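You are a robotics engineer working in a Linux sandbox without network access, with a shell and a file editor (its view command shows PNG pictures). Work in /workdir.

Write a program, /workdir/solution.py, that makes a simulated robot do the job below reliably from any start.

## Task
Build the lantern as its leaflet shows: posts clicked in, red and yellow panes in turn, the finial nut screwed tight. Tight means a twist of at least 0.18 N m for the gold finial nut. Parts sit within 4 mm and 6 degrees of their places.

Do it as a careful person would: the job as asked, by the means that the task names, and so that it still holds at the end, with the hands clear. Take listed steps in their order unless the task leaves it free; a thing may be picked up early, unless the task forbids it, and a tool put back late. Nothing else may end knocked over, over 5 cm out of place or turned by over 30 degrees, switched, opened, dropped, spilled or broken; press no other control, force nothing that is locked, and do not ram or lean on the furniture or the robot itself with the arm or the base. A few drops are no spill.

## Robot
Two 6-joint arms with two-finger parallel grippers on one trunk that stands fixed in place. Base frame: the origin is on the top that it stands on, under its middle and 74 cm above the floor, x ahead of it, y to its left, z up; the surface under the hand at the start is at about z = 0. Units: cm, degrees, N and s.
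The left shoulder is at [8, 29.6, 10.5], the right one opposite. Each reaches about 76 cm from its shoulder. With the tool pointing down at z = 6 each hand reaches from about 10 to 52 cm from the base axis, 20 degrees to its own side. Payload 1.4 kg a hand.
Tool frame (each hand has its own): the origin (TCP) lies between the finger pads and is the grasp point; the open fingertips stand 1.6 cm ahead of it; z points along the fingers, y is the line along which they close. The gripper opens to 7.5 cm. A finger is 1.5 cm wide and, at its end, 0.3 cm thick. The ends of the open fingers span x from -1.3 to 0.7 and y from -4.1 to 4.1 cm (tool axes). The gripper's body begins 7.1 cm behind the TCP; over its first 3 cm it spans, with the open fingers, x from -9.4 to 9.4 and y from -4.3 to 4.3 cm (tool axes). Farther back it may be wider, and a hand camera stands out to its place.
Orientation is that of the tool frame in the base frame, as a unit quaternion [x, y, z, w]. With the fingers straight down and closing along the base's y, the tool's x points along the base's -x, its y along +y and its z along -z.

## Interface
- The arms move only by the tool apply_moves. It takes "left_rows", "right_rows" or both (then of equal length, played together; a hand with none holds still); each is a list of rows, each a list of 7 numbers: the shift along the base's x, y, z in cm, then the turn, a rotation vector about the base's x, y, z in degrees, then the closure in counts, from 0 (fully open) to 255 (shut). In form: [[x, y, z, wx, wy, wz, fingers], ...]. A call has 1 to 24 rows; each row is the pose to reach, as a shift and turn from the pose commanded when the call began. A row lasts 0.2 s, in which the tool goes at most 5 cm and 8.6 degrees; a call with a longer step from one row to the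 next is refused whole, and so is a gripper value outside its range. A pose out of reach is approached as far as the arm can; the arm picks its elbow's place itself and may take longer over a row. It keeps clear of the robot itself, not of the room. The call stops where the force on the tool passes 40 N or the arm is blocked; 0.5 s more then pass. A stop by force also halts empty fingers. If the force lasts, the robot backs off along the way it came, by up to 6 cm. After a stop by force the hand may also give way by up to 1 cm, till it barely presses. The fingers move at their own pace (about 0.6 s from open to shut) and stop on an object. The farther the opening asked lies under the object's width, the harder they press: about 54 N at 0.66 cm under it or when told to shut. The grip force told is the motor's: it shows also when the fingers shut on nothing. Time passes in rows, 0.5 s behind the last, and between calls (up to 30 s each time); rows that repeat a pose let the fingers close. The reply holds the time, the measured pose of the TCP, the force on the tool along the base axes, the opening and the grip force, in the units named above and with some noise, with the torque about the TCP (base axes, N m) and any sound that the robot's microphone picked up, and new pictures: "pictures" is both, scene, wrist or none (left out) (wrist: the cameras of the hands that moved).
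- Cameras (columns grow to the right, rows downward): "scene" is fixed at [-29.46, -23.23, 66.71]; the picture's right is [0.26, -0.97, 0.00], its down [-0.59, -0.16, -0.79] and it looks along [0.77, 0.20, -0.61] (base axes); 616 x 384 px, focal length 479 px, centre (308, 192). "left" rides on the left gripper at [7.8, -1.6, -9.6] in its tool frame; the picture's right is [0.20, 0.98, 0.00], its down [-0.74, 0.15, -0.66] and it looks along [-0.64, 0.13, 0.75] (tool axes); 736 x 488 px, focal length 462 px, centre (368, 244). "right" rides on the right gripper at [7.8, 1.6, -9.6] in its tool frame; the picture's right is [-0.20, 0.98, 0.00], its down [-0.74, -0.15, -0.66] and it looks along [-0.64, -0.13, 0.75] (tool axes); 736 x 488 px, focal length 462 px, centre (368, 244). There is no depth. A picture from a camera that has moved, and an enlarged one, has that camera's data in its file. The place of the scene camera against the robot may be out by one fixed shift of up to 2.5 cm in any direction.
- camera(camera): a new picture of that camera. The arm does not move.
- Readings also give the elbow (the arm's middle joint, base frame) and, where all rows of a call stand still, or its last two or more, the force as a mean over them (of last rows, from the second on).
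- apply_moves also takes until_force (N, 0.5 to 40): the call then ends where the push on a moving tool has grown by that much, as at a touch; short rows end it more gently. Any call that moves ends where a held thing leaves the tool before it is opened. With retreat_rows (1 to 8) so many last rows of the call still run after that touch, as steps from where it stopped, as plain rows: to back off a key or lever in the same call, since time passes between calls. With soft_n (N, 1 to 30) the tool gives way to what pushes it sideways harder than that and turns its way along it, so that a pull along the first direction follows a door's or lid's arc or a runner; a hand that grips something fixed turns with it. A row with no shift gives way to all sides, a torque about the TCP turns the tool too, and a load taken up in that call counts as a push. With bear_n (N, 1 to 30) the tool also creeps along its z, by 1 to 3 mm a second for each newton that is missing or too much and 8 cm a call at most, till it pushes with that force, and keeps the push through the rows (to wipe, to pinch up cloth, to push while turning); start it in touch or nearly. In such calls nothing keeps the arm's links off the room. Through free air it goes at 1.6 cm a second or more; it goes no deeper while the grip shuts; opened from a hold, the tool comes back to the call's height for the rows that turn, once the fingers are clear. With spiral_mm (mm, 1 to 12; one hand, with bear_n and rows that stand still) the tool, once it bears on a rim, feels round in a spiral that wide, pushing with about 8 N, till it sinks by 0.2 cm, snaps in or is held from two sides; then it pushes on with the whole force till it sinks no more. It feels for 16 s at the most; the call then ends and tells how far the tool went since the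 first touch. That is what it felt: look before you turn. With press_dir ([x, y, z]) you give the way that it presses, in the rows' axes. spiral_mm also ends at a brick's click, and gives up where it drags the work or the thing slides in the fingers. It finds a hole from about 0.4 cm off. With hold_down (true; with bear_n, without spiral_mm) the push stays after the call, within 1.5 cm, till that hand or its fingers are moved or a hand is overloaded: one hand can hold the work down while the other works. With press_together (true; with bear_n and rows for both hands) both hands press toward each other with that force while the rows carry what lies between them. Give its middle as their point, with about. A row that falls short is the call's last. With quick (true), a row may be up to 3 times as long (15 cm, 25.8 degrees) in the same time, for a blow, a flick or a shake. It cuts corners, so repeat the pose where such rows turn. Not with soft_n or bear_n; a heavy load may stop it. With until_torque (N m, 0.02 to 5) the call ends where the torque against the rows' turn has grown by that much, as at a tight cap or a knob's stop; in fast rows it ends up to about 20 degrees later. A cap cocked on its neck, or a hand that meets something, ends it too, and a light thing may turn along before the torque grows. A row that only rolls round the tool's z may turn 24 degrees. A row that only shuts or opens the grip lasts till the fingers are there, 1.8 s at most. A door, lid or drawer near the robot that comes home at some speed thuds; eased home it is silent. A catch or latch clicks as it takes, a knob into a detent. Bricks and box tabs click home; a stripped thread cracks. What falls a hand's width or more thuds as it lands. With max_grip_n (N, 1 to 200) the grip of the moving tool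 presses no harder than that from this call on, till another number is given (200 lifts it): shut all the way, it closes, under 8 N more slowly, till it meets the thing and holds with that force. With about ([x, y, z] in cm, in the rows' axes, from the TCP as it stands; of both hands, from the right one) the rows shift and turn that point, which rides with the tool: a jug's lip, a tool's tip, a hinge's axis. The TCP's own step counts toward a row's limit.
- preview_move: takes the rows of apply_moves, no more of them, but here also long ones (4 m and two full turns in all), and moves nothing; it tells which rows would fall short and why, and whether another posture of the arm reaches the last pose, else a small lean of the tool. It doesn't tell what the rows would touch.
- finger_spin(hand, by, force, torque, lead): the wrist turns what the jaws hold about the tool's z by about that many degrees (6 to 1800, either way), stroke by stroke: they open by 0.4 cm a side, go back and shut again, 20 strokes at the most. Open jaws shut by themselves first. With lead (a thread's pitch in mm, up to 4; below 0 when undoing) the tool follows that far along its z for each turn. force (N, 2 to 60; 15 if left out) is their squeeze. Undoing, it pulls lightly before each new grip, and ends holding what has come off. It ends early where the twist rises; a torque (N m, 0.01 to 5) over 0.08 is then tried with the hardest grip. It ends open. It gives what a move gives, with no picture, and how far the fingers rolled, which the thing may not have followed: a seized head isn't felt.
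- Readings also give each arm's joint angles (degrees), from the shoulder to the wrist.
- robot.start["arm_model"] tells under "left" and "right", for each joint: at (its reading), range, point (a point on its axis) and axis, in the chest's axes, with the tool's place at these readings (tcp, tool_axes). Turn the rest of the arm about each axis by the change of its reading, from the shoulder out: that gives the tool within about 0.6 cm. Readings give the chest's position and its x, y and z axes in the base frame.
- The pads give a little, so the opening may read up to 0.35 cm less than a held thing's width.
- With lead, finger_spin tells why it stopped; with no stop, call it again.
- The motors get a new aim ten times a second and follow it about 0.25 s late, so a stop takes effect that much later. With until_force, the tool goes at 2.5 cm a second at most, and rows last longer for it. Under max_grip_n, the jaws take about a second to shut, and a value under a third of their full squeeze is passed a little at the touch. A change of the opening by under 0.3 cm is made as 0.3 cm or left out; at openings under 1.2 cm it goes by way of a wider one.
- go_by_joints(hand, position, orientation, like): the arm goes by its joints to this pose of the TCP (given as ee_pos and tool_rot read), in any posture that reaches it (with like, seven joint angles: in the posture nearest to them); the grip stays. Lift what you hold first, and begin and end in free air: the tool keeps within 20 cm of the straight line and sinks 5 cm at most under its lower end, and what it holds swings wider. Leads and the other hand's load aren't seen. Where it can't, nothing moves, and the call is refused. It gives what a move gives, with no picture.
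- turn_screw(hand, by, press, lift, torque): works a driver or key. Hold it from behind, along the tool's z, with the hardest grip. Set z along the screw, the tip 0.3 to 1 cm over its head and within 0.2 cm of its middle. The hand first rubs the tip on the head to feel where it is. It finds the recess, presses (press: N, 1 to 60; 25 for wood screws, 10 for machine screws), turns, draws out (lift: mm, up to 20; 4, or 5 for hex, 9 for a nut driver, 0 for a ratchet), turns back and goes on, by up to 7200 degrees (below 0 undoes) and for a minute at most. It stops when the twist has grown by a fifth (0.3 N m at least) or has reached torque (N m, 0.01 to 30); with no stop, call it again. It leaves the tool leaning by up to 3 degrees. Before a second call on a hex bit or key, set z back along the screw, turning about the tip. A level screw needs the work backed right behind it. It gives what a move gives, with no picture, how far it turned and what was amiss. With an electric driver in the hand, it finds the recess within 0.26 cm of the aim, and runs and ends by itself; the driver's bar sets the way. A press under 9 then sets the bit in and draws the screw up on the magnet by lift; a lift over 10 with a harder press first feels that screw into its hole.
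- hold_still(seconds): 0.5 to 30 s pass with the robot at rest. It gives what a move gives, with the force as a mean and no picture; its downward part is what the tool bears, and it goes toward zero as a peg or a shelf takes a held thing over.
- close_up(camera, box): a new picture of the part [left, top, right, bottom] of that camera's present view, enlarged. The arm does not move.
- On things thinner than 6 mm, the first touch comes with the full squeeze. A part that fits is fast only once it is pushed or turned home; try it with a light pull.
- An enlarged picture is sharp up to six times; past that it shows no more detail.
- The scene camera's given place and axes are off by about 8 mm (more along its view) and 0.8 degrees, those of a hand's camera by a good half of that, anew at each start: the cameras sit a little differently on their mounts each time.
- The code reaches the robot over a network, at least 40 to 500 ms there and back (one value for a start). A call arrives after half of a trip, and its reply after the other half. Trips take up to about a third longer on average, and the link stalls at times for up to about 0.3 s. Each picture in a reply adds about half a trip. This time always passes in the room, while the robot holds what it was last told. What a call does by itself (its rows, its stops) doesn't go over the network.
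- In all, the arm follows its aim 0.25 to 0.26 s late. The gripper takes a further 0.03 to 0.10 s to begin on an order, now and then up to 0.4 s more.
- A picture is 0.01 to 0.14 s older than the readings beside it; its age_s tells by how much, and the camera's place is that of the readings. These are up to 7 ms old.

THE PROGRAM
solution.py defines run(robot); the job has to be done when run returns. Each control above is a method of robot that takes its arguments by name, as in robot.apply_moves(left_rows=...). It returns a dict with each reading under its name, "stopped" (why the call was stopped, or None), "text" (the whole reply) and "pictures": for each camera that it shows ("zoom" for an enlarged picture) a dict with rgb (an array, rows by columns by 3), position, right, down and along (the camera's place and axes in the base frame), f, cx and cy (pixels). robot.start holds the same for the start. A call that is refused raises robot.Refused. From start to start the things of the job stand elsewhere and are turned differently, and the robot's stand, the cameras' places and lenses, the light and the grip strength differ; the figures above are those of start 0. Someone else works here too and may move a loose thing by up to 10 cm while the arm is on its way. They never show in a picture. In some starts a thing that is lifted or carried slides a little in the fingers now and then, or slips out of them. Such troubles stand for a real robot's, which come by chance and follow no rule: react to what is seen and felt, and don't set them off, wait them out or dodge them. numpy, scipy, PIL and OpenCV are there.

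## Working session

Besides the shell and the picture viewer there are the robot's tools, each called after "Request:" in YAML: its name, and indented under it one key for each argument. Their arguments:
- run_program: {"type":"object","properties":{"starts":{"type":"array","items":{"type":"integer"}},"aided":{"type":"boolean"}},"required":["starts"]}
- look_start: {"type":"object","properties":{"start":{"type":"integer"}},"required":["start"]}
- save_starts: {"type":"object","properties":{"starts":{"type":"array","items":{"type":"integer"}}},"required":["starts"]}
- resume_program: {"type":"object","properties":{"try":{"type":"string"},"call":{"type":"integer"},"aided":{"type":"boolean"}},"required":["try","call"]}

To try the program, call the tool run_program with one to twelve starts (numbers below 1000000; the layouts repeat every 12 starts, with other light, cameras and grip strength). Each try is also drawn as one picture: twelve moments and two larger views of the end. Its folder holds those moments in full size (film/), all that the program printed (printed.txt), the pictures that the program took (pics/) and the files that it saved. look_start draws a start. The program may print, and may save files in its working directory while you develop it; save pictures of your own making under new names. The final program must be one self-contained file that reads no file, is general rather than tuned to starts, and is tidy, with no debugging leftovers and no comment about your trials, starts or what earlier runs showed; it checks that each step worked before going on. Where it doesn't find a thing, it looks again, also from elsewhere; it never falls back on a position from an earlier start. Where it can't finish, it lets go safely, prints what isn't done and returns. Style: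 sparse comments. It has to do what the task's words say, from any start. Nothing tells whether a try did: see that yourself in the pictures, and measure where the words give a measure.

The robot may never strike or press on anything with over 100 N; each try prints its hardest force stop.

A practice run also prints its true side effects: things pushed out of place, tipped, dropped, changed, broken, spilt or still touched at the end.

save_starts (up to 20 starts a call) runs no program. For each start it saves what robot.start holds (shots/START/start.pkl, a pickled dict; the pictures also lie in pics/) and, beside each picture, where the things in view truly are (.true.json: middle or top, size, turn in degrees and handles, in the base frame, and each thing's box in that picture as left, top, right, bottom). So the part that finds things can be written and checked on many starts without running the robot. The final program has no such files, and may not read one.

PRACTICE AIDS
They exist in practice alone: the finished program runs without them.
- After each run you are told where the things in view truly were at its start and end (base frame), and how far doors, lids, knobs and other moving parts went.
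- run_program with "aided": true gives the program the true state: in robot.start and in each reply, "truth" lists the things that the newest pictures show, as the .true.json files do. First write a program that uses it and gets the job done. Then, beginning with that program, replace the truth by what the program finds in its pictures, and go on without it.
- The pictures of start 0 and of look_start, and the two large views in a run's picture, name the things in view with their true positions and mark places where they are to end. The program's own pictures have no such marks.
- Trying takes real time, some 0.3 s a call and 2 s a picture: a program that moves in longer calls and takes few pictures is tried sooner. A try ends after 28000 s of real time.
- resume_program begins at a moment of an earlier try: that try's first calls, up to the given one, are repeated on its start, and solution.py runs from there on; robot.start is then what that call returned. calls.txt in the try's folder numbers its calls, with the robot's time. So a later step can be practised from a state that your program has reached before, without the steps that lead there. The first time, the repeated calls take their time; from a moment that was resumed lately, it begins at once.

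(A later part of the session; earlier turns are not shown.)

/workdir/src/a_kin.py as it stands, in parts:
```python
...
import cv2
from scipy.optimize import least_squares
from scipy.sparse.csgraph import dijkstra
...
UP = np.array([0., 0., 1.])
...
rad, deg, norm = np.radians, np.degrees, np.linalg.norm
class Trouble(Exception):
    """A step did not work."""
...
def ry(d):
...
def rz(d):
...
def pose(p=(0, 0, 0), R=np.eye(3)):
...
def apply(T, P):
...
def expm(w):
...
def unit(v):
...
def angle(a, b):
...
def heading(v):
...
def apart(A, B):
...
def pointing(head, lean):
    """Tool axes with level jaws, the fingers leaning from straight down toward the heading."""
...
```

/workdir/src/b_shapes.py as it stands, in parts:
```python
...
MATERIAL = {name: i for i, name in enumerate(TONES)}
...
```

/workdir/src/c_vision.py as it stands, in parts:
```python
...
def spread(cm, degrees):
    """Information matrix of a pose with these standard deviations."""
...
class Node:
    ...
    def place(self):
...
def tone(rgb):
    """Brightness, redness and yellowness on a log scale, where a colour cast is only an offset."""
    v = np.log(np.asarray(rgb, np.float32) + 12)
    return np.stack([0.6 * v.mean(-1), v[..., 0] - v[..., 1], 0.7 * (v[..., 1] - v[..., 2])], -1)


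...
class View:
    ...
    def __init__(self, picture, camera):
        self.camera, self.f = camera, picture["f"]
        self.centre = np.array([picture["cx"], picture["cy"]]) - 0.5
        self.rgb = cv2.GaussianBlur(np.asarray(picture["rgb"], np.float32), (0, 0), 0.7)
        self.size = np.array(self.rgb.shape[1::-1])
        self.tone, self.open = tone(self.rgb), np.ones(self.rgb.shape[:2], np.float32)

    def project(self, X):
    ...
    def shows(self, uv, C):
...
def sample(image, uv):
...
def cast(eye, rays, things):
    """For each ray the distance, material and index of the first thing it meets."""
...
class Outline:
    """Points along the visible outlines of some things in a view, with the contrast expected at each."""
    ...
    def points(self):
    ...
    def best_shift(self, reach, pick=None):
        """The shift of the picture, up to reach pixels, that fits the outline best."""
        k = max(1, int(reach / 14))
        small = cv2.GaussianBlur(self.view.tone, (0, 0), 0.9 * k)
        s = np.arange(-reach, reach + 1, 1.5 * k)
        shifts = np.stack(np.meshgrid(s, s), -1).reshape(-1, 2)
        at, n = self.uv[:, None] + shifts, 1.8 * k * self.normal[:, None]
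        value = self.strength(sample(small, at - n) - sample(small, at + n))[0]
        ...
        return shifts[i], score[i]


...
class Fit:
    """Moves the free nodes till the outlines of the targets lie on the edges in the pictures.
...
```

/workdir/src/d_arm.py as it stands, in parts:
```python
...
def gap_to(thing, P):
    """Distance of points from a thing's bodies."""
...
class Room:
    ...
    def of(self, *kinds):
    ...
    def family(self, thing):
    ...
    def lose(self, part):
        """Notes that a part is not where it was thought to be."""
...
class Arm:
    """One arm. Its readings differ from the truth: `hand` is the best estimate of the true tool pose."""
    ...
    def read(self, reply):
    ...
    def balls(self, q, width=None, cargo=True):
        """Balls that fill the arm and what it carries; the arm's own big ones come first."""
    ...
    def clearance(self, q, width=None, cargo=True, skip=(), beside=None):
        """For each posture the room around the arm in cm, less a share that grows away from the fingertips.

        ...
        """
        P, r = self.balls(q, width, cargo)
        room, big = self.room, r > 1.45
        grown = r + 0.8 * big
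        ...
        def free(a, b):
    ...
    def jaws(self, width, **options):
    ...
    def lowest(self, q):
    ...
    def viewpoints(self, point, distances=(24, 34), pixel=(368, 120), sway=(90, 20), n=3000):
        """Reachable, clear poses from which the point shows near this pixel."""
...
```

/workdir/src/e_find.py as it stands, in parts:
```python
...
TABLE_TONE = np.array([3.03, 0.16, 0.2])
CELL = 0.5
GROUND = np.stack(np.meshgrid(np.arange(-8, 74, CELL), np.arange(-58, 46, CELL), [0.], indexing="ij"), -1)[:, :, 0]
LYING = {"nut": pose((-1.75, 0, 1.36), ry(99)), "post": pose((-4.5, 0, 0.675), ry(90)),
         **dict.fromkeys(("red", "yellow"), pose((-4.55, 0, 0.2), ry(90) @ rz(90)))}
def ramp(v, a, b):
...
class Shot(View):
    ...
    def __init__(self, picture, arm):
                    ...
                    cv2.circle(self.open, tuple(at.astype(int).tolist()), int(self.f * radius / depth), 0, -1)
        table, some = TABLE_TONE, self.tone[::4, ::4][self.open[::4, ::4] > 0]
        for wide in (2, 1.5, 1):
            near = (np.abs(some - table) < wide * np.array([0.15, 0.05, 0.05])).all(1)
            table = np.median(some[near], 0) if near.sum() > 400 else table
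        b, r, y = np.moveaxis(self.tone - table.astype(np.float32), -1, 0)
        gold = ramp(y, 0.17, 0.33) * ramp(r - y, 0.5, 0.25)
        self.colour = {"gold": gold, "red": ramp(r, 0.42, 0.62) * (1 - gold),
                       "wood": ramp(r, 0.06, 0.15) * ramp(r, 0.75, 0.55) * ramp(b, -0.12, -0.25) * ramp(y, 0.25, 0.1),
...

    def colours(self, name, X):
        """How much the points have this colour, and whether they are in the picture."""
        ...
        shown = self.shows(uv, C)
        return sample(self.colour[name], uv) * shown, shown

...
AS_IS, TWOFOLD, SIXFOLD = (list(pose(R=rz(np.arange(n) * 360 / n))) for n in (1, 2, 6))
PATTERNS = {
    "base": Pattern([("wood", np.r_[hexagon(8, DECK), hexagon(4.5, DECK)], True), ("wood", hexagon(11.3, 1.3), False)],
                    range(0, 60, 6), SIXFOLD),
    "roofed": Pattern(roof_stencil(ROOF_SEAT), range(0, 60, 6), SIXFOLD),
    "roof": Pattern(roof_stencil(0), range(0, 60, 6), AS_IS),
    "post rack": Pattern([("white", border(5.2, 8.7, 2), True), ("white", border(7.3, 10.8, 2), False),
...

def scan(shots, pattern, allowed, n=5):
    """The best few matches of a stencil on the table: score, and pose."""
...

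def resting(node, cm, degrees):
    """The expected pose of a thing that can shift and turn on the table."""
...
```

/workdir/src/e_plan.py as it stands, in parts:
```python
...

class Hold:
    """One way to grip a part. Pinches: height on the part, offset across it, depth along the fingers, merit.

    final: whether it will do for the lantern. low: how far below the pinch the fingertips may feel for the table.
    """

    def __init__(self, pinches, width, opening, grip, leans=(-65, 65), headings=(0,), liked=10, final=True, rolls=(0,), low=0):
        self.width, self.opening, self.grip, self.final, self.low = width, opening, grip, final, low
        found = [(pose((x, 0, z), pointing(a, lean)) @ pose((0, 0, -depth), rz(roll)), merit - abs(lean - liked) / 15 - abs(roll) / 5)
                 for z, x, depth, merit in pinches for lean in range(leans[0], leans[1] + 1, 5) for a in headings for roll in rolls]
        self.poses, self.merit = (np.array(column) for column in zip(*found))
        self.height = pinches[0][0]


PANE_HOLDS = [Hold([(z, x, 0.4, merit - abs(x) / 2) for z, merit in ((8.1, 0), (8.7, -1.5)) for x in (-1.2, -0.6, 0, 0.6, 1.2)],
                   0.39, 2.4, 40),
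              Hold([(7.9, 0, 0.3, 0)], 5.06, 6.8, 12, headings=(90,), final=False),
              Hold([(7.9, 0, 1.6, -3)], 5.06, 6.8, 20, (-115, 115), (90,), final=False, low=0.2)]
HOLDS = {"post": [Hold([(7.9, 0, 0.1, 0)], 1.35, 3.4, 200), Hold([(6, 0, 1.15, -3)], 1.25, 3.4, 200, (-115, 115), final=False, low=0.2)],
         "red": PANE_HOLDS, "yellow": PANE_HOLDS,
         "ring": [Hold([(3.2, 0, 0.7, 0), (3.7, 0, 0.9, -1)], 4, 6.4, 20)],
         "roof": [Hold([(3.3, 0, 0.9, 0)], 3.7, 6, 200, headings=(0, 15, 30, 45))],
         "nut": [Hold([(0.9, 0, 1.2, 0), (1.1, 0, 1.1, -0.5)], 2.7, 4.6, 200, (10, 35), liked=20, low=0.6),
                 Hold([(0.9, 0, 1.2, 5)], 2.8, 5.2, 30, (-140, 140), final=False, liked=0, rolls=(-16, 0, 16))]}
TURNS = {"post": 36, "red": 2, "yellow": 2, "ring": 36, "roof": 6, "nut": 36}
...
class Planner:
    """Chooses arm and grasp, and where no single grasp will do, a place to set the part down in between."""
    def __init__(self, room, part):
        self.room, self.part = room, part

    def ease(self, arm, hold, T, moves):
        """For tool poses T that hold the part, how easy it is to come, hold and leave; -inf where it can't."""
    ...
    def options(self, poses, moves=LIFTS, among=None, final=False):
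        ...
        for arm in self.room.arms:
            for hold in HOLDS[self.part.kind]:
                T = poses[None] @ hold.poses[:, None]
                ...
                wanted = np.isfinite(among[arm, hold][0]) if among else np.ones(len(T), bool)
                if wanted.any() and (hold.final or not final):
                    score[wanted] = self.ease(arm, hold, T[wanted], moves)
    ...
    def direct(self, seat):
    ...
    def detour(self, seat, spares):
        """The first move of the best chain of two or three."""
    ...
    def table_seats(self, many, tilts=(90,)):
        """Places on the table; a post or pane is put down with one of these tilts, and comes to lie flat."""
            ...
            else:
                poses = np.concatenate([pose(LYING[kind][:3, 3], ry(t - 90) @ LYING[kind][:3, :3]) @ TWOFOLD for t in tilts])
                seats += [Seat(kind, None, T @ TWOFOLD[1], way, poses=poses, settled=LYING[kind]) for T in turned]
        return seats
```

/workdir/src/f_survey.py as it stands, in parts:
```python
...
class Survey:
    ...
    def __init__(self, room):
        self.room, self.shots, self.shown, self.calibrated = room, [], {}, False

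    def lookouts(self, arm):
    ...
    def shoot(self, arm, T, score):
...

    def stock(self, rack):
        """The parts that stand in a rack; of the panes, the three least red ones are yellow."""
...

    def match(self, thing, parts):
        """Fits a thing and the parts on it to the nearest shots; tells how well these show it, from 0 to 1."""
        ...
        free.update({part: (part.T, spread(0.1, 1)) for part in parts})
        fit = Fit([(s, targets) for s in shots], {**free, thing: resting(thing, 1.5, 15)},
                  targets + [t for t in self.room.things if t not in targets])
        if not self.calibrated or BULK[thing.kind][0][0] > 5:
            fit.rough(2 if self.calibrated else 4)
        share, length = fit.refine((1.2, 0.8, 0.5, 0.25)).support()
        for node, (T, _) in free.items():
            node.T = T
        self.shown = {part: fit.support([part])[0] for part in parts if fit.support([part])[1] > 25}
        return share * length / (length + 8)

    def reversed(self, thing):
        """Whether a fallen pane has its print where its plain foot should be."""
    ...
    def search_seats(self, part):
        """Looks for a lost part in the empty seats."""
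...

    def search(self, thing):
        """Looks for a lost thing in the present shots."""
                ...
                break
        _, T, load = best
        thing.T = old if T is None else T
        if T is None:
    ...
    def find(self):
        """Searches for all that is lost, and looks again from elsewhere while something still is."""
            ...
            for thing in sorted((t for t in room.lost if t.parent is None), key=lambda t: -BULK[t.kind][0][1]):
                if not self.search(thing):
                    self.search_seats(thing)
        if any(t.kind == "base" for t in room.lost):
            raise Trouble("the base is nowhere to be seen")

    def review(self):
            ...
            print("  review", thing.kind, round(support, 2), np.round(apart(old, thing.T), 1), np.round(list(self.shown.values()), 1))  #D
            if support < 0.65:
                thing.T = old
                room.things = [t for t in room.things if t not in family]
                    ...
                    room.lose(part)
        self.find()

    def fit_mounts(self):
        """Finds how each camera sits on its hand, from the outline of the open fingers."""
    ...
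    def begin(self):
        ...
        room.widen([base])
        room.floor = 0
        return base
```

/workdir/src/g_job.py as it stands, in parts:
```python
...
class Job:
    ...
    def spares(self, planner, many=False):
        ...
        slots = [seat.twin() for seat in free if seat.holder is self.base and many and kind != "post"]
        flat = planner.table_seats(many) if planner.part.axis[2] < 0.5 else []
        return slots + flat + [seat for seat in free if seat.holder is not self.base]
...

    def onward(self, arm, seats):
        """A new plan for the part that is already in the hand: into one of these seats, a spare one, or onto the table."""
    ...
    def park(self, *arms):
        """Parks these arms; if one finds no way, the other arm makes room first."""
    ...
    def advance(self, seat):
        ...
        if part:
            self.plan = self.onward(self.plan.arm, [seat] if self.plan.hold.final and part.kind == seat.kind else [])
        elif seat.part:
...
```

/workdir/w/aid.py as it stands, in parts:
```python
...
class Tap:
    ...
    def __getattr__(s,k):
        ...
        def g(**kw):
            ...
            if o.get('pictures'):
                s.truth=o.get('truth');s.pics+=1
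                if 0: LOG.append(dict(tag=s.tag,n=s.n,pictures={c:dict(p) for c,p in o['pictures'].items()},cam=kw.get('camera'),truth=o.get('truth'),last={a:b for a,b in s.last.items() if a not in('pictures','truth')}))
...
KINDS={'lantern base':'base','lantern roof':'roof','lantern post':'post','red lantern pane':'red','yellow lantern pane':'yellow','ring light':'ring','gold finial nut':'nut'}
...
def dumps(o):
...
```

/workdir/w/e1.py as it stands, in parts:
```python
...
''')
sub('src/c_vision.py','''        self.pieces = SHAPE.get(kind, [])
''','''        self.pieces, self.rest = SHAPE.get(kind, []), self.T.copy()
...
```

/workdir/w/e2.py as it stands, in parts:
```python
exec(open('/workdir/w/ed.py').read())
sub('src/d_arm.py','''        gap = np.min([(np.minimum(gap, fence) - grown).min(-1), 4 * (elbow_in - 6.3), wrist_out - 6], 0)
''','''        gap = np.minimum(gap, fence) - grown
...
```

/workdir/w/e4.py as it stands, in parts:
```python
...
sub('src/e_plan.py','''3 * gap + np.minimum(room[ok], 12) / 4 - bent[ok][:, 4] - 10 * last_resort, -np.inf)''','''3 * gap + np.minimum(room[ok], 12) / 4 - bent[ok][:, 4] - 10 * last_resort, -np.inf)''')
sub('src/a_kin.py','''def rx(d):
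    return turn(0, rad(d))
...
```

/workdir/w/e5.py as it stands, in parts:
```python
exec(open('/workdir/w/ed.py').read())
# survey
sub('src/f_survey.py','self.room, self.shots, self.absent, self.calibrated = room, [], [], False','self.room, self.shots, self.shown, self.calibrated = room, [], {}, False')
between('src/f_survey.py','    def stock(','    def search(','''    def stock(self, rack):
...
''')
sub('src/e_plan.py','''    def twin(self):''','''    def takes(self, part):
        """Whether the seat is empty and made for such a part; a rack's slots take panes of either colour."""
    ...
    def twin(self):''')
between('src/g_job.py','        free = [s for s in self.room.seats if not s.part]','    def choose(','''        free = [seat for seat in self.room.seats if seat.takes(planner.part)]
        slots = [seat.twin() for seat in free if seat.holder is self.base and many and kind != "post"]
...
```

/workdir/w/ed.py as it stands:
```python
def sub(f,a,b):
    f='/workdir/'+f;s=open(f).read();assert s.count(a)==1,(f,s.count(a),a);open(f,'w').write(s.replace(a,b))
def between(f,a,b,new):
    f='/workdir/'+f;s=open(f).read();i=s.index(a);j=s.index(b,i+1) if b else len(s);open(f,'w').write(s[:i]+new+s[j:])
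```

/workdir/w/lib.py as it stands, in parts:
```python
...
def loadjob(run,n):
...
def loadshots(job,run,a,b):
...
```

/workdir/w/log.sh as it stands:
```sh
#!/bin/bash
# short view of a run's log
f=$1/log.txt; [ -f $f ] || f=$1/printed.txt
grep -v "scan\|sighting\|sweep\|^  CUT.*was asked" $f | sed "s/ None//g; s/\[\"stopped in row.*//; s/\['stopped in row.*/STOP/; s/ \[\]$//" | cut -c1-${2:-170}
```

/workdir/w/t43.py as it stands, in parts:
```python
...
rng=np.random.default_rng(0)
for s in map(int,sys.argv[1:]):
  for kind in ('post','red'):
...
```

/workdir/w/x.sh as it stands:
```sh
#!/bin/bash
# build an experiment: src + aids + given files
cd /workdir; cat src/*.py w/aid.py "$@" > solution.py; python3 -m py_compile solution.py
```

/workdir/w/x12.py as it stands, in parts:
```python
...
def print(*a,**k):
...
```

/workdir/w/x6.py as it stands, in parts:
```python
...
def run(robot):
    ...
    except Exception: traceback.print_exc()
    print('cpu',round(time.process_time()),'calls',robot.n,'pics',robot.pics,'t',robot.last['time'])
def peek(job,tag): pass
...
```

```bash
cd /workdir; grep -n "\.tone\|\.open\b\|\.colour\b\|\.colour\[" src/*.py w/aid.py | cut -c1-150; cat > /tmp/e.py <<'EOF'
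exec(open('/workdir/w/ed.py').read())
sub('src/c_vision.py','''        self.tone, self.open = tone(self.rgb), np.ones(self.rgb.shape[:2], np.float32)
''','''        self.open = np.ones(self.rgb.shape[:2], np.uint8)
''')
sub('src/c_vision.py','cv2.GaussianBlur(self.view.tone, (0, 0), 0.9 * k)','cv2.GaussianBlur(tone(self.view.rgb), (0, 0), 0.9 * k)')
sub('src/c_vision.py','''    return np.stack([0.6 * v.mean(-1), v[..., 0] - v[..., 1], 0.7 * (v[..., 1] - v[..., 2])], -1)
''','''    return v @ np.array([(0.2, 1, 0), (0.2, -1, 0.7), (0.2, 0, -0.7)], np.float32)
''')
sub('src/e_find.py','''        table, some = TABLE_TONE, self.tone[::4, ::4][self.open[::4, ::4] > 0]
''','''        table, some = TABLE_TONE, tone(self.rgb[::4, ::4][self.open[::4, ::4] > 0])
''')
sub('src/e_find.py','self.tone - table.astype','tone(self.rgb) - table.astype')
between('src/e_find.py','''        self.colour = {"gold"''','''    def colours(''','''        red = ramp(r, 0.42, 0.62) * (1 - gold)
        wood = ramp(r, 0.06, 0.15) * ramp(r, 0.75, 0.55) * ramp(b, -0.12, -0.25) * ramp(y, 0.25, 0.1)
        white = ramp(b - 1.5 * y - r, 0.14, 0.3) * ramp(b, -0.2, -0.05)
        self.colour = {name: np.round(255 * share).astype(np.uint8)
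                       for name, share in dict(gold=gold, red=red, pane=gold + red, wood=wood, white=white).items()}

''')
sub('src/e_find.py','return sample(self.colour[name], uv) * shown, shown','return sample(self.colour[name], uv) / 255 * shown, shown')
sub('src/d_arm.py','''        P, r = self.balls(q, width, cargo)
        room, big''','''        if len(q) > 500:
            return np.concatenate([self.clearance(half, width, cargo, skip, beside) for half in np.array_split(q, 2)])
        P, r = self.balls(q, width, cargo)
        room, big''')
sub('src/f_survey.py','''                    self.search_seats(thing)
        if any''','''                    self.search_seats(thing)
        if self.calibrated:
            self.shots = []
        if any''')
EOF
python3 /tmp/e.py; sed -n 36,106p w/aid.py | cut -c1-260; python3 - <<'EOF'
import numpy as np,time,cv2
x=np.random.rand(488,736,3).astype(np.float32)*255
M=np.array([(0.2, 1, 0), (0.2, -1, 0.7), (0.2, 0, -0.7)], np.float32)
t=time.process_time()
for _ in range(10): a=np.log(x+12)@M
print((time.process_time()-t)/10);t=time.process_time()
for _ in range(10): v=np.log(x+12);b=np.stack([0.6 * v.mean(-1), v[..., 0] - v[..., 1], 0.7 * (v[..., 1] - v[..., 2])], -1)
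print((time.process_time()-t)/10,abs(a-b).max())
EOF
```

```text
src/c_vision.py:55:        self.tone, self.open = tone(self.rgb), np.ones(self.rgb.shape[:2], np.float32)
src/c_vision.py:69:        return self.inside(uv) & (C[..., 2] > 3) & (sample(self.open, uv) > 0.5)
src/c_vision.py:180:        small = cv2.GaussianBlur(self.view.tone, (0, 0), 0.9 * k)
src/e_find.py:27:                    cv2.circle(self.open, tuple(at.astype(int).tolist()), int(self.f * radius / depth), 0, -1)
src/e_find.py:28:        table, some = TABLE_TONE, self.tone[::4, ::4][self.open[::4, ::4] > 0]
src/e_find.py:32:        b, r, y = np.moveaxis(self.tone - table.astype(np.float32), -1, 0)
src/e_find.py:34:        self.colour = {"gold": gold, "red": ramp(r, 0.42, 0.62) * (1 - gold),
src/e_find.py:37:        self.colour["pane"] = gold + self.colour["red"]
src/e_find.py:43:        return sample(self.colour[name], uv) * shown, shown
    if TAP and not getattr(TAP[0],'offline',0):
        with open('dbg.txt','a') as f: builtins.print(*a,file=f)
    else: builtins.print(*a,**k)
_vi=View.__init__
def _view_init(s,p,c):
    _vi(s,p,c);s.key=(np.round(p['position'],2).tolist(),float(p['f']),TAP[0].pics if TAP else 0)
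View.__init__=_view_init;TAP=[]
def draw(fit,view):
    im=(255*(np.clip(view.rgb,0,255)/255)**.8).astype(np.uint8)
    for o,goal,value,reach,noise in getattr(fit,'jobs',[]):
        if o.view is not view: continue
        uv=view.project(o.points())[0];miss=goal-(uv*o.normal).sum(1)[:,None]
        hit=((np.abs(miss)<2.5*noise[:,None])&(value>.25)).any(1)
        for u,h in zip(uv,hit): cv2.circle(im,tuple(np.round(u*8).astype(int)),7,(0,255,0) if h else (0,0,255),-1,cv2.LINE_AA,3)
    return im
def report(job,fit,tag):
    n=TAP[0].n;s=[]
    for k,(view,tg) in enumerate(fit.looks):
        s.append('/'.join('%.2f:%d'%fit.support([t],view) for t in tg if t.parent is None or t.parent.kind=='palm')+' all %.2f:%d'%fit.support(None,view))
        Image.fromarray(draw(fit,view)).save(f'f{n:04d}_{k}_{tag.replace(" ","_")}.jpg',quality=88)
    mv=' '.join(f"{nd.kind}({apart(T0,nd.T)[0]*10:.1f},{apart(T0,nd.T)[1]:.1f})" for nd,(T0,_) in fit.free.items() if nd.parent is None or nd.parent.kind=='palm')
    print(f'  [{n}] {tag}:',' | '.join(s),mv)
def true_of(job,node):
    if node is None: return None
    L=[t for t in TAP[0].truth or [] if KINDS.get(t['name'])==node.kind]
    if not L: return None
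    c=apply(node.world(),[0,0,L[0]['size'][2]/2]);t=min(L,key=lambda t:norm(c-t['centre']));return (np.round(c-t['centre'],1).tolist(),t['centre'],t['yaw'],t['tilt'])
def rough_racks(room):
    for kinds,rack in ((('post',),'post rack'),(('red','yellow'),'pane rack')):
        P=room.of(*kinds);R=P[0].T[:3,:3];X=np.array([p.place for p in P])@R
        c=(X.min(0)+X.max(0))/2;c[2]=0;room.things.append(Node(rack,pose(R@c,R)))
def truth_setup(job,truth):
    room=job.room;room.things=truth_nodes(truth);rough_racks(room);room.widen(room.things);room.floor=0
    for p in room.of('post'): p.attach(room.of('post rack')[0])
    for p in room.of('red','yellow'): p.attach(room.of('pane rack')[0])
    job.base=room.of('base')[0];room.seats=[s for r in room.of('post rack','pane rack') for s in rack_seats(r)]
    for s in room.seats: s.part=min(room.of('post','red','yellow'),key=lambda p:norm(p.place-s.node.place));s.part.rest=s.part.T.copy()
    job.steps=lantern_seats(job.base,room.arms);room.seats+=job.steps
import io,zlib,base64
class Saver(pickle.Pickler):
    def persistent_id(s,o):
        if isinstance(o,type) and globals().get(o.__name__) is o and o.__module__==Trouble.__module__: return ('c',o.__name__)
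        if isinstance(o,Tap): return ('r',0)
        if isinstance(o,Hold): return ('h',[(k,v.index(o)) for k,v in HOLDS.items() if o in v][0])
        if isinstance(o,list):
            for k,v in SHAPE.items():
                if o is v: return ('s',k)
def dumps(o):
    b=io.BytesIO();Saver(b).dump(o);return b.getvalue()
def loads(b,robot=None):
    class L(pickle.Unpickler):
        def persistent_load(s,p): return {'c':lambda k:globals()[k],'r':lambda k:robot,'s':lambda k:SHAPE[k],'h':lambda k:HOLDS[k[0]][k[1]]}[p[0]](p[1])
    return L(io.BytesIO(b)).load()
def checkpoint(job):
    shots,job.survey.shots=job.survey.shots,[];r=TAP[0]
    for a in job.room.arms: a.reply=None
    open(f's{r.n:04d}.pkl','wb').write(dumps(job));job.survey.shots=shots;print(f'CHECKPOINT {r.n} t={r.last["time"]:.0f}')
    STOP[0]-=1
    if STOP[0]<0: raise Done()
STOP=[999]
def on_cut(a):
    print('  CUT',a.name,a.robot.n,'q',deg(a.q).round(),'tcp',a.hand.place,'cam',a.camera.place,'elbow',a.reply[a.name+'_elbow'],'F',a.force,[l[:200] for l in a.reply['text'].split('\n') if not l.startswith(('left_','right_','chest','time','stops so'))])
def keep_survey(sv):
    if not TAP: return
    shots,sv.shots=sv.shots,[]
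    for a in sv.room.arms: a.reply=None
    open(f'v{TAP[0].n:04d}.pkl','wb').write(dumps((sv,[(s.key,s.arm,s.q,s.camera.T,s.other_q) for s in shots])));sv.shots=shots
_si=Shot.__init__
def _shot_init(s,p,arm): _si(s,p,arm);s.other_q=arm.room.other(arm).q
Shot.__init__=_shot_init
def tell_plan(job,seat):
0.0021814801999999996
0.007527750599999999 7.1525574e-07
```

```bash
cd /workdir; sed -i "s/print('cpu',round(time.process_time()),'calls',robot.n,/print('cpu',round(time.process_time()),'MB',__import__('resource').getrusage(0).ru_maxrss\/\/1024,'calls',robot.n,/" w/x6.py; cat > /tmp/s.py <<'EOF'
exec(open('w/lib.py').read())
import resource
EOF
sed -n 1,60p w/lib.py | cut -c1-230; cat w/x9.py | cut -c1-260;  w/log.sh runs/035_start206 150 | awk '/^POST/{f=1} f' | grep -E "^[A-Z]|post rack" | grep -v CHECK | head -20
```

```text
import glob
exec(''.join(open(f).read() for f in sorted(glob.glob('/workdir/src/*.py'))))
exec(open('/workdir/w/dev.py').read());exec(open('/workdir/w/aid.py').read())
np.set_printoptions(suppress=True,precision=2,linewidth=180)
class Fake:
    class Refused(Exception): pass
    def __init__(s,start): s.start=start
def loadfit(run,n):
    k=pickle.load(open(f'{run}/k{n:04d}.pkl','rb'));P=sorted((f for f in glob.glob(run+'/pics/*.png') if '/000_' not in f),key=lambda f:int(f.split('/')[-1].split('_')[0]))
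    N=[Node(kind,T) for kind,T,_ in k['nodes']]
    for nd,(_,_,p) in zip(N,k['nodes']): nd.parent=None if p is None else N[p]
    looks=[]
    for (pos,f,i),c,T in k['looks']:
        p=loadpng(P[i-1]);assert norm(p['position']-pos)<.05,(p['position'],pos)
        looks.append((View(p,N[c]),[N[t] for t in T]))
    return Fit(looks,{N[i]:x for i,x in k['free'].items()},[N[i] for i in k['things']]),k['truth']
def loadjob(run,n):
    job=loads(open(f'{run}/s{n:04d}.pkl','rb').read(),None);job.room.whim=0;return job
def loadshots(job,run,a,b):
    out=[]
    for f in sorted(glob.glob(run+'/pics/*.png'),key=lambda f:int(f.split('/')[-1].split('_')[0])):
        n,name=f.split('/')[-1][:-4].split('_')
        if a<=int(n)<=b and name in HANDS:
            p=loadpng(f);arm=getattr(job.room,name);o=job.room.other(arm)
            for x in (arm,o): x.shift,x.skew,x.width=np.zeros(3),np.eye(3),0
            o.put(o.solve(o.parking())[0]);arm.put(inverse(arm.root,campose(p)@inv(arm.mount))[0]);out.append(Shot(p,arm));out[-1].name=n
    return out
_seats=lantern_seats
def lantern_seats(base,arms):
    S=_seats(base,arms);return [S[1],S[7],S[10]]
DONE=set()
_choose=Job.choose
def choose(self,seat):
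    if seat.kind not in DONE: return _choose(self,seat)
    of=self.room.of;mine=[p for p in of(seat.kind) if p not in self.keepers]
    self.room.of=lambda *k:mine
    try: return _choose(self,seat)
    finally: del self.room.of
Job.choose=choose
_put=Job.put
def put(self,part,plan):
    if part.kind not in DONE:
        self.keepers=[p for p in self.room.of(part.kind) if p is not part]
        DONE.add(part.kind);arm=plan.arm;P=Planner(self.room,part)
        best=max((P.as_held(arm,plan.hold,Seat(part.kind,None,pose(s+(0,0,3)),[(0,0,1)],poses=pose(R=rz(np.arange(0,360,30))@turn(0,.12)))) for s in P.free_spots(2)),key=lambda p:p.score)
        arm.travel(best.place);print('DROP',part.kind,part.place);arm.jaws(4);arm.held=None;self.room.lose(part)
        self.robot.hold_still(seconds=2);arm.slide(backed(arm.hand.T,4))
        raise Trouble('test drop')
    return _put(self,part,plan)
Job.put=put
POST  [26.8  5.6  1.4] 13.2 left lean 10.0 10.0
  [177] fix post rack: 0.47:103 all 0.39:454 palm(7.6,0.6) post rack(0.7,0.0)
Setback: the post rack is not seen where it was
  review post rack 0.53 [0.7 0.2] [0.  1.  0.5 1.  0.2]
POST  [26.7  5.8  1.3] 13.2 left lean 10.0 10.0
  [201] fix post rack: 0.95:47 all 0.66:155 palm(7.9,0.6) post rack(0.7,0.1)
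  [204] fix post rack: 0.95:64 all 0.68:231 palm(1.1,0.2) post rack(0.4,0.2)
POST  [24.1 12.5  1.4] 13.1 left lean 10.0 10.0
  [232] fix post rack: 0.97:67 all 0.55:233 palm(5.8,0.7) post rack(0.5,0.0)
  [235] fix post rack: 0.96:63 all 0.52:297 palm(1.2,0.3) post rack(0.5,0.1)
Setback: the post rack is not seen where it was
  review post rack 0.46 [0.4 0.3] [0.7 0.1 0.1 0.1]
POST  [24.1 12.3  1.3] 13.1 left lean 10.0 10.0
  [285] fix post rack: 1.00:78 all 0.53:308 palm(5.3,0.7) post rack(0.5,0.2)
Setback: the post rack is not seen where it was
  review post rack 0.64 [0.1 0.4] [0.2 0.2 0.8 0.9]
POST  [24.  12.3  1.3] 14.3 left lean 10.0 10.0
  [310] fix post rack: 0.95:46 all 0.35:153 palm(9.2,0.6) post rack(0.1,0.3)
Setback: the post rack is not seen where it was
  review post rack 0.5 [0.8 0.9] [0.7 0.6 0.1]
```

```bash
cd /workdir; cp -r src w/src_bak12; cat > /tmp/e.py <<'EOF'
exec(open('/workdir/w/ed.py').read())
between('src/e_find.py','''def scan(shots''','''def resting(''','''def agreement(pattern, mean):
    """How well a stencil matches, given a function that tells the mean share of a colour at some of its points."""
    return np.prod([0.03 + mean(colour, P) if wanted else (1 - mean(colour, P)) ** 2 for colour, P, wanted in pattern.stencil], 0)


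def scan(shots, pattern, allowed, n=5):
    """The poses of the best few matches of a stencil on the table."""
    layers, best, yaw = {}, np.zeros(GROUND.shape[:2]), np.zeros(GROUND.shape[:2])
    for colour, z in {(colour, z) for colour, P, _ in pattern.stencil for z in P[:, 2]}:
        value, shown = np.sum([shot.colours(colour, GROUND + (0, 0, z)) for shot in shots], 0)
        layers[colour, z] = np.pad(cv2.GaussianBlur((value / (shown + 0.2)).astype(np.float32), (0, 0), 0.7), 40)
    w, h = best.shape
    for a in pattern.headings:
        def mean(colour, P):
            cells = np.round(P @ rz(a).T / CELL).astype(int) + 40
            return sum(layers[colour, z][i:i + w, j:j + h] for (i, j, _), z in zip(cells, P[:, 2])) / len(P)

        score = agreement(pattern, mean)
        yaw[score > best] = a
        best = np.maximum(best, score)
    best, found = best * allowed, []
    least = 0.25 * best.max()
    while len(found) < n and best.max() > least:
        at = np.unravel_index(np.argmax(best), best.shape)
        found.append(pose(GROUND[at], rz(yaw[at])))
        best[norm(GROUND - GROUND[at], axis=2) < 3] = 0
    return found


def unexplained(shots, colour, X, things):
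    """How much the points in space have this colour, in the shots where no known thing hides them or has it too."""
    total, kin = np.zeros((2, *X.shape[:-1])), [MATERIAL[name] for name in KIN[colour]]
    for shot in shots:
        sight = (X - shot.camera.place).reshape(-1, 3)
        far, material, _ = cast(shot.camera.place, unit(sight), things)
        total += np.array(shot.colours(colour, X)) * ((far > norm(sight, axis=1)) & ~np.isin(material, kin)).reshape(X.shape[:-1])
    return total[0] / (total[1] + 0.5) * (X[..., 2] > 0)


def scan_heap(shots, pattern, near, things, random, n=5):
    """Like scan, for a part that lies on something or leans against it near a place."""
    X = HEAP + near * (1, 1, 0)
    volumes = {colour: unexplained(shots, colour, X, things) for colour, _, _ in pattern.stencil}

    def rate(T):
        def mean(colour, P):
            return map_coordinates(volumes[colour], np.moveaxis((apply(T, P) - X[0, 0, 0]) / CELL, -1, 0), order=1).mean(-1)

        return agreement(pattern, mean)

    def moved(T, cm, tries):
        twist = random.normal(0, cm / 4 * (len(pattern.headings) > 1), (len(T) * tries, 3))
        return T[:, None] @ pose(random.normal(0, cm, (len(T), tries, 3)), expm(twist).reshape(-1, tries, 3, 3))

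    colour, P, _ = pattern.stencil[0]
    weight = volumes[colour].ravel() ** 4 + 1e-9
    seeds = X.reshape(-1, 3)[random.choice(len(weight), 20000, p=weight / weight.sum())]
    R = expm(random.normal(0, 3 * (len(pattern.headings) > 1), seeds.shape))
    T = pose(seeds - R @ P.mean(0), R)
    T = T[np.argsort(-rate(T))[:150]]
    for cm in np.geomspace(0.8, 0.15, 14):
        T = np.concatenate([T[:, None], moved(T, cm, 25)], 1)
        T = T[np.arange(len(T)), rate(T).argmax(1)]
    T, found = T[np.argsort(-rate(T))], []
    while len(found) < n and len(T):
        found.append(T[0])
        T = T[cdist(apply(T, P).reshape(-1, 3), apply(T[0], P)).min(1).reshape(len(T), -1).max(1) > 1.3]
    return found


''')
sub('src/e_find.py','''LYING = {"nut"''','''HEAP = np.stack(np.meshgrid(*[np.arange(-17, 17, CELL)] * 2, np.arange(-0.25, 13, CELL), indexing="ij"), -1)
KIN = {"wood": ("wood", "post", "hole"), "white": ("white", "grey", "cream"),
       **dict.fromkeys(("red", "gold", "pane"), ("red", "yellow", "gold"))}
LYING = {"nut"''')
sub('src/a_kin.py','from scipy.optimize','from scipy.ndimage import map_coordinates\nfrom scipy.optimize')
sub('src/f_survey.py','''    def stock(self, rack):''','''    def close_in(self, place):
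        """More shots of one place, from new sides."""
        for arm in self.room.arms:
            T, q = arm.viewpoints(place, (22, 40), n=6000)
            T = T[arm.lowest(q) > 15.5]
            for _ in range(2 if len(T) else 0):
                been = unit([s.camera.place - place for s in self.shots if s.shows(*s.project([place]))[0]] or [UP])
                self.shoot(arm, T, -(unit((T @ arm.camera.T)[:, :3, 3] - place) @ been.T).max(1))
            arm.park()

    def stock(self, rack):''')
sub('src/f_survey.py','''    def match(self, thing, parts):''','''    def match(self, thing, parts, on_table=True):''')
sub('src/f_survey.py','''        fit = Fit([(s, targets) for s in shots], {**free, thing: resting(thing, 1.5, 15)},
                  targets + [t for t in self.room.things if t not in targets])
''','''        free[thing] = resting(thing, 1.5, 15) if on_table else (thing.T, spread(1, 15))
        fit = Fit([(s, targets) for s in shots], free, targets + [t for t in self.room.things if t not in targets])
''')
sub('src/f_survey.py','''        for node, (T, _) in free.items():
            node.T = T
        self.shown = {part: fit.support([part])[0] for part in parts if fit.support([part])[1] > 25}
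''','''        for node in free.keys() - {thing}:
            node.T = free[node][0]
        self.shown = {t: fit.support([t])[0] for t in targets if fit.support([t])[1] > 25}
''')
between('src/f_survey.py','''    def search(self, thing):''','''        _, T, load = best
''','''    def guesses(self, kind, pattern, place):
        """Poses of a stencil that match, and whether they are on the table. A part may have fallen onto something near the place."""
        room = self.room
        allowed = np.min([norm(GROUND[..., :2] - arm.root[:2], axis=2) for arm in room.arms], 0) < 62
        for other in room.things + room.fixed:
            if other.parent is None:
                allowed &= gap_to(other, GROUND + (0, 0, 0.5)) > 0
        yield from ((T, True) for T in scan(self.shots, pattern, allowed))
        if self.begun and kind in (*LYING, "ring"):
            self.close_in(place * (1, 1, 0) + 3 * UP)
            keep_heap(self, kind, place)  #D
            yield from ((T, False) for T in scan_heap(self.shots, pattern, place, room.things, room.left.random))

    def search(self, thing):
        """Looks for a lost thing in the present shots."""
        room, old = self.room, thing.T
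        parts = [t for t in room.lost if t.parent is thing]
        fresh = "rack" in thing.kind and not self.begun
        pattern = PATTERNS["roofed" if any(t.kind == "roof" for t in parts) else thing.kind]
        best = (0.55, None, None)
        for T, on_table in self.guesses(thing.kind, pattern, old[:3, 3]):
            tried = []  #D
            for P in pattern.poses[:1] if fresh or not self.calibrated else pattern.poses:
                thing.T = T @ P
                load = self.stock(thing) if fresh else parts
                support = self.match(thing, load, on_table) - apart(thing.T, old)[1] / 6000 - 0.1 * self.reversed(thing)
                tried.append(support)  #D
                if support - 0.05 * (not on_table) > best[0]:
                    best = (support, thing.T, load)
            print("  scan" if on_table else "  heap", thing.kind, T[:3, 3], np.sort(tried)[::-1][:3].round(2))  #D
            if best[0] > 0.75:
                break
''')
sub('src/f_survey.py','''        self.room, self.shots, self.shown, self.calibrated = room, [], {}, False
''','''        self.room, self.shots, self.shown = room, [], {}
        self.calibrated = self.begun = False
''')
sub('src/f_survey.py','''        room.floor = 0
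''','''        room.floor, self.begun = 0, True
''')
sub('src/f_survey.py','''                if not self.search(thing):
                    self.search_seats(thing)
''','''                if not self.search_seats(thing):
                    self.search(thing)
                found_of(self, thing)  #D
''')
between('src/f_survey.py','''            if support < 0.65:
                thing.T = old''','''        self.find()

    def fit_mounts''','''            if support < 0.65 and self.shown.get(thing, 0) < 0.8:
                thing.T = old
                room.things = [t for t in room.things if t not in family]
                room.lost += family
            else:
                for part in [part for part, share in self.shown.items() if share < 0.35 and part is not thing]:
                    room.lose(part)
''')
between('src/g_job.py','''        flat = planner.table_seats(many) if planner.part.axis''','''    def onward(''','''        flat = planner.table_seats(many) if planner.part.parent is None else []
        return slots + flat + [seat for seat in free if seat.holder is not self.base]

    def best_move(self, parts, seat):
        """Of these parts the one to take for the seat, and the plan for its next move; or None."""
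        planners = [Planner(self.room, part) for part in parts]
        plans = [planner.direct(seat) for planner in planners]
        for many in (False, True):
            for k, planner in enumerate(planners if max((plan.score for plan in plans), default=0) < 2 else []):
                plan = planner.detour(seat, self.spares(planner, many))
                if plan and plan.score - 3 > plans[k].score:
                    plans[k] = plan._replace(score=plan.score - 3)
        moves = [(part, plan) for part, plan in zip(parts, plans) if plan.score > -np.inf]
        return max(moves, key=lambda move: move[1].score, default=None)

    def choose(self, seat):
        """The next move for this seat. Parts that lie about or are at a stopover come before those in the racks."""
        parts = [part for part in self.room.of(seat.kind) if part not in [s.part for s in self.steps]]
        about = [part for part in parts if part.parent in (None, self.base)]
        move = self.best_move(about, seat) or self.best_move([part for part in parts if part not in about], seat)
        if not move:
            raise Trouble(f"no way to grasp the {seat.kind} and bring it in")
        return move

''')
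between('src/e_plan.py','''class Hold:''','''         "red": PANE_HOLDS''','''class Hold:
    """One way to grip a part. Pinches: height on the part, offset across it, depth along the fingers, merit.

    use: "final" if it will do for the lantern, "stopover" if it won't, "fallen" if it is only for a part that lies about.
    low: how far below the pinch the fingertips may feel for the table.
    """

    def __init__(self, pinches, width, opening, grip, leans=(-65, 65), headings=(0,), liked=10, rolls=(0,), use="final", low=0):
        self.width, self.opening, self.grip, self.use, self.low = width, opening, grip, use, low
        found = [(pose((x, 0, z), pointing(a, lean)) @ pose((0, 0, -depth), rz(roll)), merit - abs(lean - liked) / 15 - abs(roll) / 5)
                 for z, x, depth, merit in pinches for lean in range(leans[0], leans[1] + 1, 5) for a in headings for roll in rolls]
        self.poses, self.merit = (np.array(column) for column in zip(*found))
        self.height = pinches[0][0]


PANE_HOLDS = [Hold([(z, x, 0.4, merit - abs(x) / 2) for z, merit in ((8.1, 0), (8.7, -1.5)) for x in (-1.2, -0.6, 0, 0.6, 1.2)],
                   0.39, 2.4, 40),
              Hold([(7.9, 0, 0.3, 0)], 5.06, 6.8, 12, headings=(90,), use="stopover"),
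              Hold([(7.9, 0, 1.6, -3)], 5.06, 6.8, 20, (-115, 115), (90,), use="fallen", low=0.2),
              Hold([(z, 0, 0.9, 0) for z in (7.9, 4.5, 1.2)], 5.06, 6.8, 20, (-150, 150), (90,), use="fallen"),
              Hold([(z, x, 0.7, -1) for z, x in ((1, 0), (4.5, -1.7), (4.5, 1.7))], 0.39, 2.4, 40, (-180, 175), use="fallen")]
HOLDS = {"post": [Hold([(7.9, 0, 0.1, 0)], 1.35, 3.4, 200),
                  Hold([(6, 0, 1.15, -3), (3.5, 0, 1.15, -5)], 1.25, 3.4, 200, (-150, 150), use="fallen", low=0.2)],
''')
sub('src/e_plan.py','(-140, 140), final=False, liked=0, rolls=(-16, 0, 16))','(-140, 140), liked=0, rolls=(-16, 0, 16), use="stopover")')
sub('src/e_plan.py','''        self.room, self.part = room, part
''','''        self.room, self.part = room, part
        self.holds = [hold for hold in HOLDS[part.kind] if hold.use != "fallen" or part.parent is None]
''')
sub('src/e_plan.py','for hold in HOLDS[self.part.kind]:','for hold in self.holds:')
sub('src/e_plan.py','(hold.final or not final)','(hold.use == "final" or not final)')
sub('src/g_job.py','self.plan.hold.final and','self.plan.hold.use == "final" and')
sub('src/e_plan.py','''                poses = np.concatenate([pose(LYING[kind][:3, 3], ry(t - 90) @ LYING[kind][:3, :3]) @ TWOFOLD for t in tilts])
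''','''                poses = np.concatenate([pose(LYING[kind][:3, 3] + z * UP, ry(t - 90) @ LYING[kind][:3, :3]) @ TWOFOLD
                                        for t in tilts for z in (0, 0.8)[:1 + (kind != "post")]])
''')
EOF
python3 /tmp/e.py; cat >> w/aid.py <<'EOF'
def keep_heap(sv,kind,place):
    if not TAP or 'offline' in vars(TAP[0]): return
    shots,sv.shots=sv.shots,[]
    for a in sv.room.arms: a.reply=None
    open(f'h{TAP[0].n:04d}.pkl','wb').write(dumps((sv,kind,place,[(s.key,s.arm,s.q,s.camera.T,s.other_q) for s in shots],dict(SEEN))));sv.shots=shots
SEEN={}
def found_of(sv,thing):
    if not sv.begun: return
    ok=thing in sv.room.things;print('FOUND' if ok else 'SEATED' if thing not in sv.room.lost else 'NOTFOUND',thing.kind,apply(thing.T,[0,0,4.5*(thing.kind in('post','red','yellow'))]).round(1),'tilt',round(angle(thing.axis,UP)),'head',round(heading(thing.axis)),SEEN.get(thing.kind))
def _note(t):
    for x in t or []:
        if x['name'] in KINDS and KINDS[x['name']]!='base' and x['tilt']>4: SEEN[KINDS[x['name']]]=(x['centre'],x['yaw'],x['tilt'])
EOF
sed -i "s/s.truth=o.get('truth');s.pics+=1/s.truth=o.get('truth');s.pics+=1;_note(s.truth)/" w/aid.py; sed -i "s/    job.base=room.of('base')\[0\];room.seats=/    job.survey.begun=True;job.base=room.of('base')[0];room.seats=/" w/aid.py
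cat > w/x13.py <<'EOF'
# drops: let go of some parts part-way along the first carry
_rng=np.random.default_rng(int(time.time()*1000)%100000)
COUNT=Counter();WHEN={'post':(2,6),'red':(2,),'yellow':(2,)};ARMED=[None]
_take=Job.take
def take(self,part,plan):
    _take(self,part,plan);COUNT[part.kind]+=1
    ARMED[0]=_rng.random() if COUNT[part.kind] in WHEN.get(part.kind,()) and plan.hold.use!='fallen' else None
Job.take=take
_play=Arm.play
def play(self,poses,**o):
    if ARMED[0] is not None and self.held and traceback.extract_stack()[-2].name=='travel':
        u,ARMED[0]=ARMED[0],None;poses=list(poses);_play(self,poses[:max(1,int(u*len(poses)+1))])
        part,self.held=self.held,None;print('DROP',part.kind,part.place.round(1));self.room.lose(part);SEEN.clear();self.jaws(self.span+1.5);self.robot.hold_still(seconds=1.5)
        raise Trouble('test drop')
    return _play(self,poses,**o)
Arm.play=play
_seats=lantern_seats
def lantern_seats(base,arms): return _seats(base,arms)[:13]
EOF
sed -i 's/^for s in map(int,sys.argv\[1:\]):/for s in map(int,sys.argv[1:]):/' w/t43.py
(OMP_NUM_THREADS=1 python3 w/t43.py 1 2 3 > /tmp/d1.txt 2>&1 &) ; OMP_NUM_THREADS=1 timeout 570 python3 w/t33.py 0 4 > /tmp/d2.txt 2>&1; sleep 30; grep -hE "layout|Setback|cpu|Error|REACH|FAIL|DETOUR" /tmp/d1.txt /tmp/d2.txt | cut -c1-120
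```

```text
== layout 1 post [36. -6.  0.] 97
POST DETOUR [33.1 15.   0.8] 0.7 left lean 41.0 50.0
cpu 23
== layout 1 red [42. 16.  0.] 15
RED DETOUR [26.  4.  0.] -11.7 left lean 5.0 5.0
RED DETOUR [ 43.5 -34.7   0.5] -2.0 right lean 25.0 65.0
cpu 17
== layout 2 post [32.  8.  0.] 293
POST DETOUR [35.2 18.7  0.8] -1.0 right lean 30.0 60.0
cpu 26
== layout 0
RED DETOUR [54.3 -3.2  0.5] 1.9 right lean 65.0 65.0
NUT DETOUR [32. 10.  0.] 6.3 right lean 42.0 34.0
cpu 25 calls 329 t 597
== layout 4
NUT DETOUR [ 46. -10.   0.] 7.2 right lean 41.0 34.0
cpu 26 calls 311 t 598
```

```bash
cd /workdir; w/x.sh w/x6.py w/x13.py; cat > /tmp/t.py <<'EOF'
exec(open('w/lib.py').read())
import os,re
run='runs/031_start127'
print([l[:110] for l in open(run+'/printed.txt') if 'slipped' in l or 'CHECK' in l][6:14])
EOF
python3 /tmp/t.py; ls runs/031_start127/pics | wc -l; grep -n "slipped" -B3 -A3 runs/031_start127/printed.txt | cut -c1-200 | head -12
```

```text
['CHECKPOINT 262 t=363\n', 'CHECKPOINT 303 t=408\n', 'CHECKPOINT 332 t=445\n', 'Setback: the red slipped out of the fingers\n', 'CHECKPOINT 425 t=646\n', 'CHECKPOINT 463 t=685\n', 'CHECKPOINT 491 t=722\n', 'CHECKPOINT 576 t=908\n']
702
152-  [337] fix pane rack: 1.00:58 all 0.98:240 palm(6.6,0.7) pane rack(0.6,0.0)
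153-  [340] fix pane rack: 1.00:69 all 0.99:318 palm(1.0,0.2) pane rack(0.5,0.2)
154-  [343] closed right lag [-0.8  0.1  0.5] F [ 0.1  0.2 -0.8] tq [ 0.01 -0.02 -0.02] w 0.33 []
155:Setback: the red slipped out of the fingers
156-  sweep 1112 [0.12 0.27 1.  ]
157-  review base 0.85 [0.2 0.1] [0.4 1.  1.  0.8 0.5 0.7 0.8 0.9]
158-  review pane rack 0.91 [0.4 0.4] [0.6 1.  1.  1. ]
```

```bash
cd /workdir; python3 - <<'EOF'
import glob,re
P=sorted((f.split('/')[-1][:-4] for f in glob.glob('runs/031_start127/pics/*.png')),key=lambda f:int(f.split('_')[0]))
s=''.join(p.split('_')[1][0] for p in P)
for m in re.finditer('llllrrrr',s): print(P[m.start()],P[m.end()-1],end=' | ')
EOF
sed -n '149,151p' runs/031_start127/printed.txt | cut -c1-150; sed -n '159,166p' runs/031_start127/printed.txt | cut -c1-150
```

```text
010_left 033_right | 037_left 061_right | 389_left 406_right | 410_left 427_right | 430_left 449_right | 453_left 471_right | 545_left 564_right | 567_left 585_right | 588_left 606_right | 609_left 628_right | 631_left 647_right | 650_left 670_right | 673_left 690_right | 693_left 711_right | 714_left 732_right | 736_left 755_right | 758_left 775_right | 778_left 798_right | 801_left 819_right | 822_left 841_right | 844_left 863_right | 866_left 885_right | 889_left 907_right | 910_left 930_right | 933_left 951_right | 954_left 973_right | 976_left 991_right | 994_left 1013_right | 1016_left 1037_right | 1040_left 1058_right | 1061_left 1079_right | 1082_left 1102_right |   confirm red [ 0.68 79.77] 0.3 4.2 None
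CHECKPOINT 332 t=445
RED  [ 34.9 -15.9   1.1] 9.3 right lean 15.0 15.0
  review post rack 0.92 [0.3 0.1] []
  review roof 0.93 [0.2 0.2] []
  review nut 0.85 [0.1 0.5] []
  print [ 54.95 125.  ] [ 38.74 125.  ]
  print [ 33.76 125.  ] [ 53.85 125.  ]
  scan red 0.38 [ 54.5 -28. ] [ 0.02 -0.1 ]
  print [10.32 75.  ] [10.42 75.  ]
  print [10.4 75. ] [10.6 75. ]
```

```bash
cd /workdir; cat > w/t56.py <<'EOF'
exec(open('w/lib.py').read())
run='runs/031_start127';job=loadjob(run,332);room=job.room;sv=job.survey;sv.begun=True
sv.shots=loadshots(job,run,389,406)
reds=[p for p in room.of('red') if p.parent.kind=='pane rack'];print([p.place for p in reds])
for t in [t for t in room.things if t.parent is None]:
    sv.match(t,[x for x in room.family(t) if x is not t])
    if t.kind=='pane rack': gone=min(reds,key=lambda p:sv.shown.get(p,1));print({(p.kind,tuple(p.place[:2].round())):round(v,2) for p,v in sv.shown.items()})
room.lose(gone);sv.close_in=lambda p:0;t0=time.time()
print(sv.search(gone),time.time()-t0,gone.place,gone.axis)
ims=[]
for s in sv.shots:
    uv,C=s.project([gone.place])
    if s.shows(uv,C)[0]:
        im=s.rgb.astype(np.uint8).copy();o=Outline(s,[gone],room.things)
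        for u in o.uv: cv2.circle(im,tuple(u.round().astype(int)),1,(0,255,0),-1)
        im=np.pad(im,((150,150),(150,150),(0,0)));u=uv[0].astype(int)+150;ims.append(im[u[1]-150:u[1]+150,u[0]-150:u[0]+150])
Image.fromarray(np.hstack(ims)).save('/tmp/m.png')
EOF
python3 w/t56.py 2>&1 | grep -v "  print" | cut -c1-250
```

```text
[array([ 41.78, -35.64,   0.5 ]), array([ 50.78, -28.63,   0.49])]
{('pane rack', (42.0, -32.0)): 0.95, ('yellow', (49.0, -37.0)): 0.51, ('red', (42.0, -36.0)): 0.0, ('yellow', (34.0, -35.0)): 0.96, ('red', (51.0, -29.0)): 0.98, ('yellow', (43.0, -28.0)): 0.97}
  scan red [ 54.5 -28.    0. ] [-0.02 -0.13]
  scan red [ 67. -20.   0.] [0.12 0.01]
  scan red [ 51.5 -40.    0. ] [0.21 0.11]
  scan red [ 67.5 -23.    0. ] [0.15 0.01]
  scan red [41. -9.  0.] [ 0.09 -0.05]
  heap red [ 46.83 -38.2    6.91] [0.78 0.77]
True 1.5149619579315186 [ 46.24 -42.35   9.15] [ 0.24  0.76 -0.61]
```

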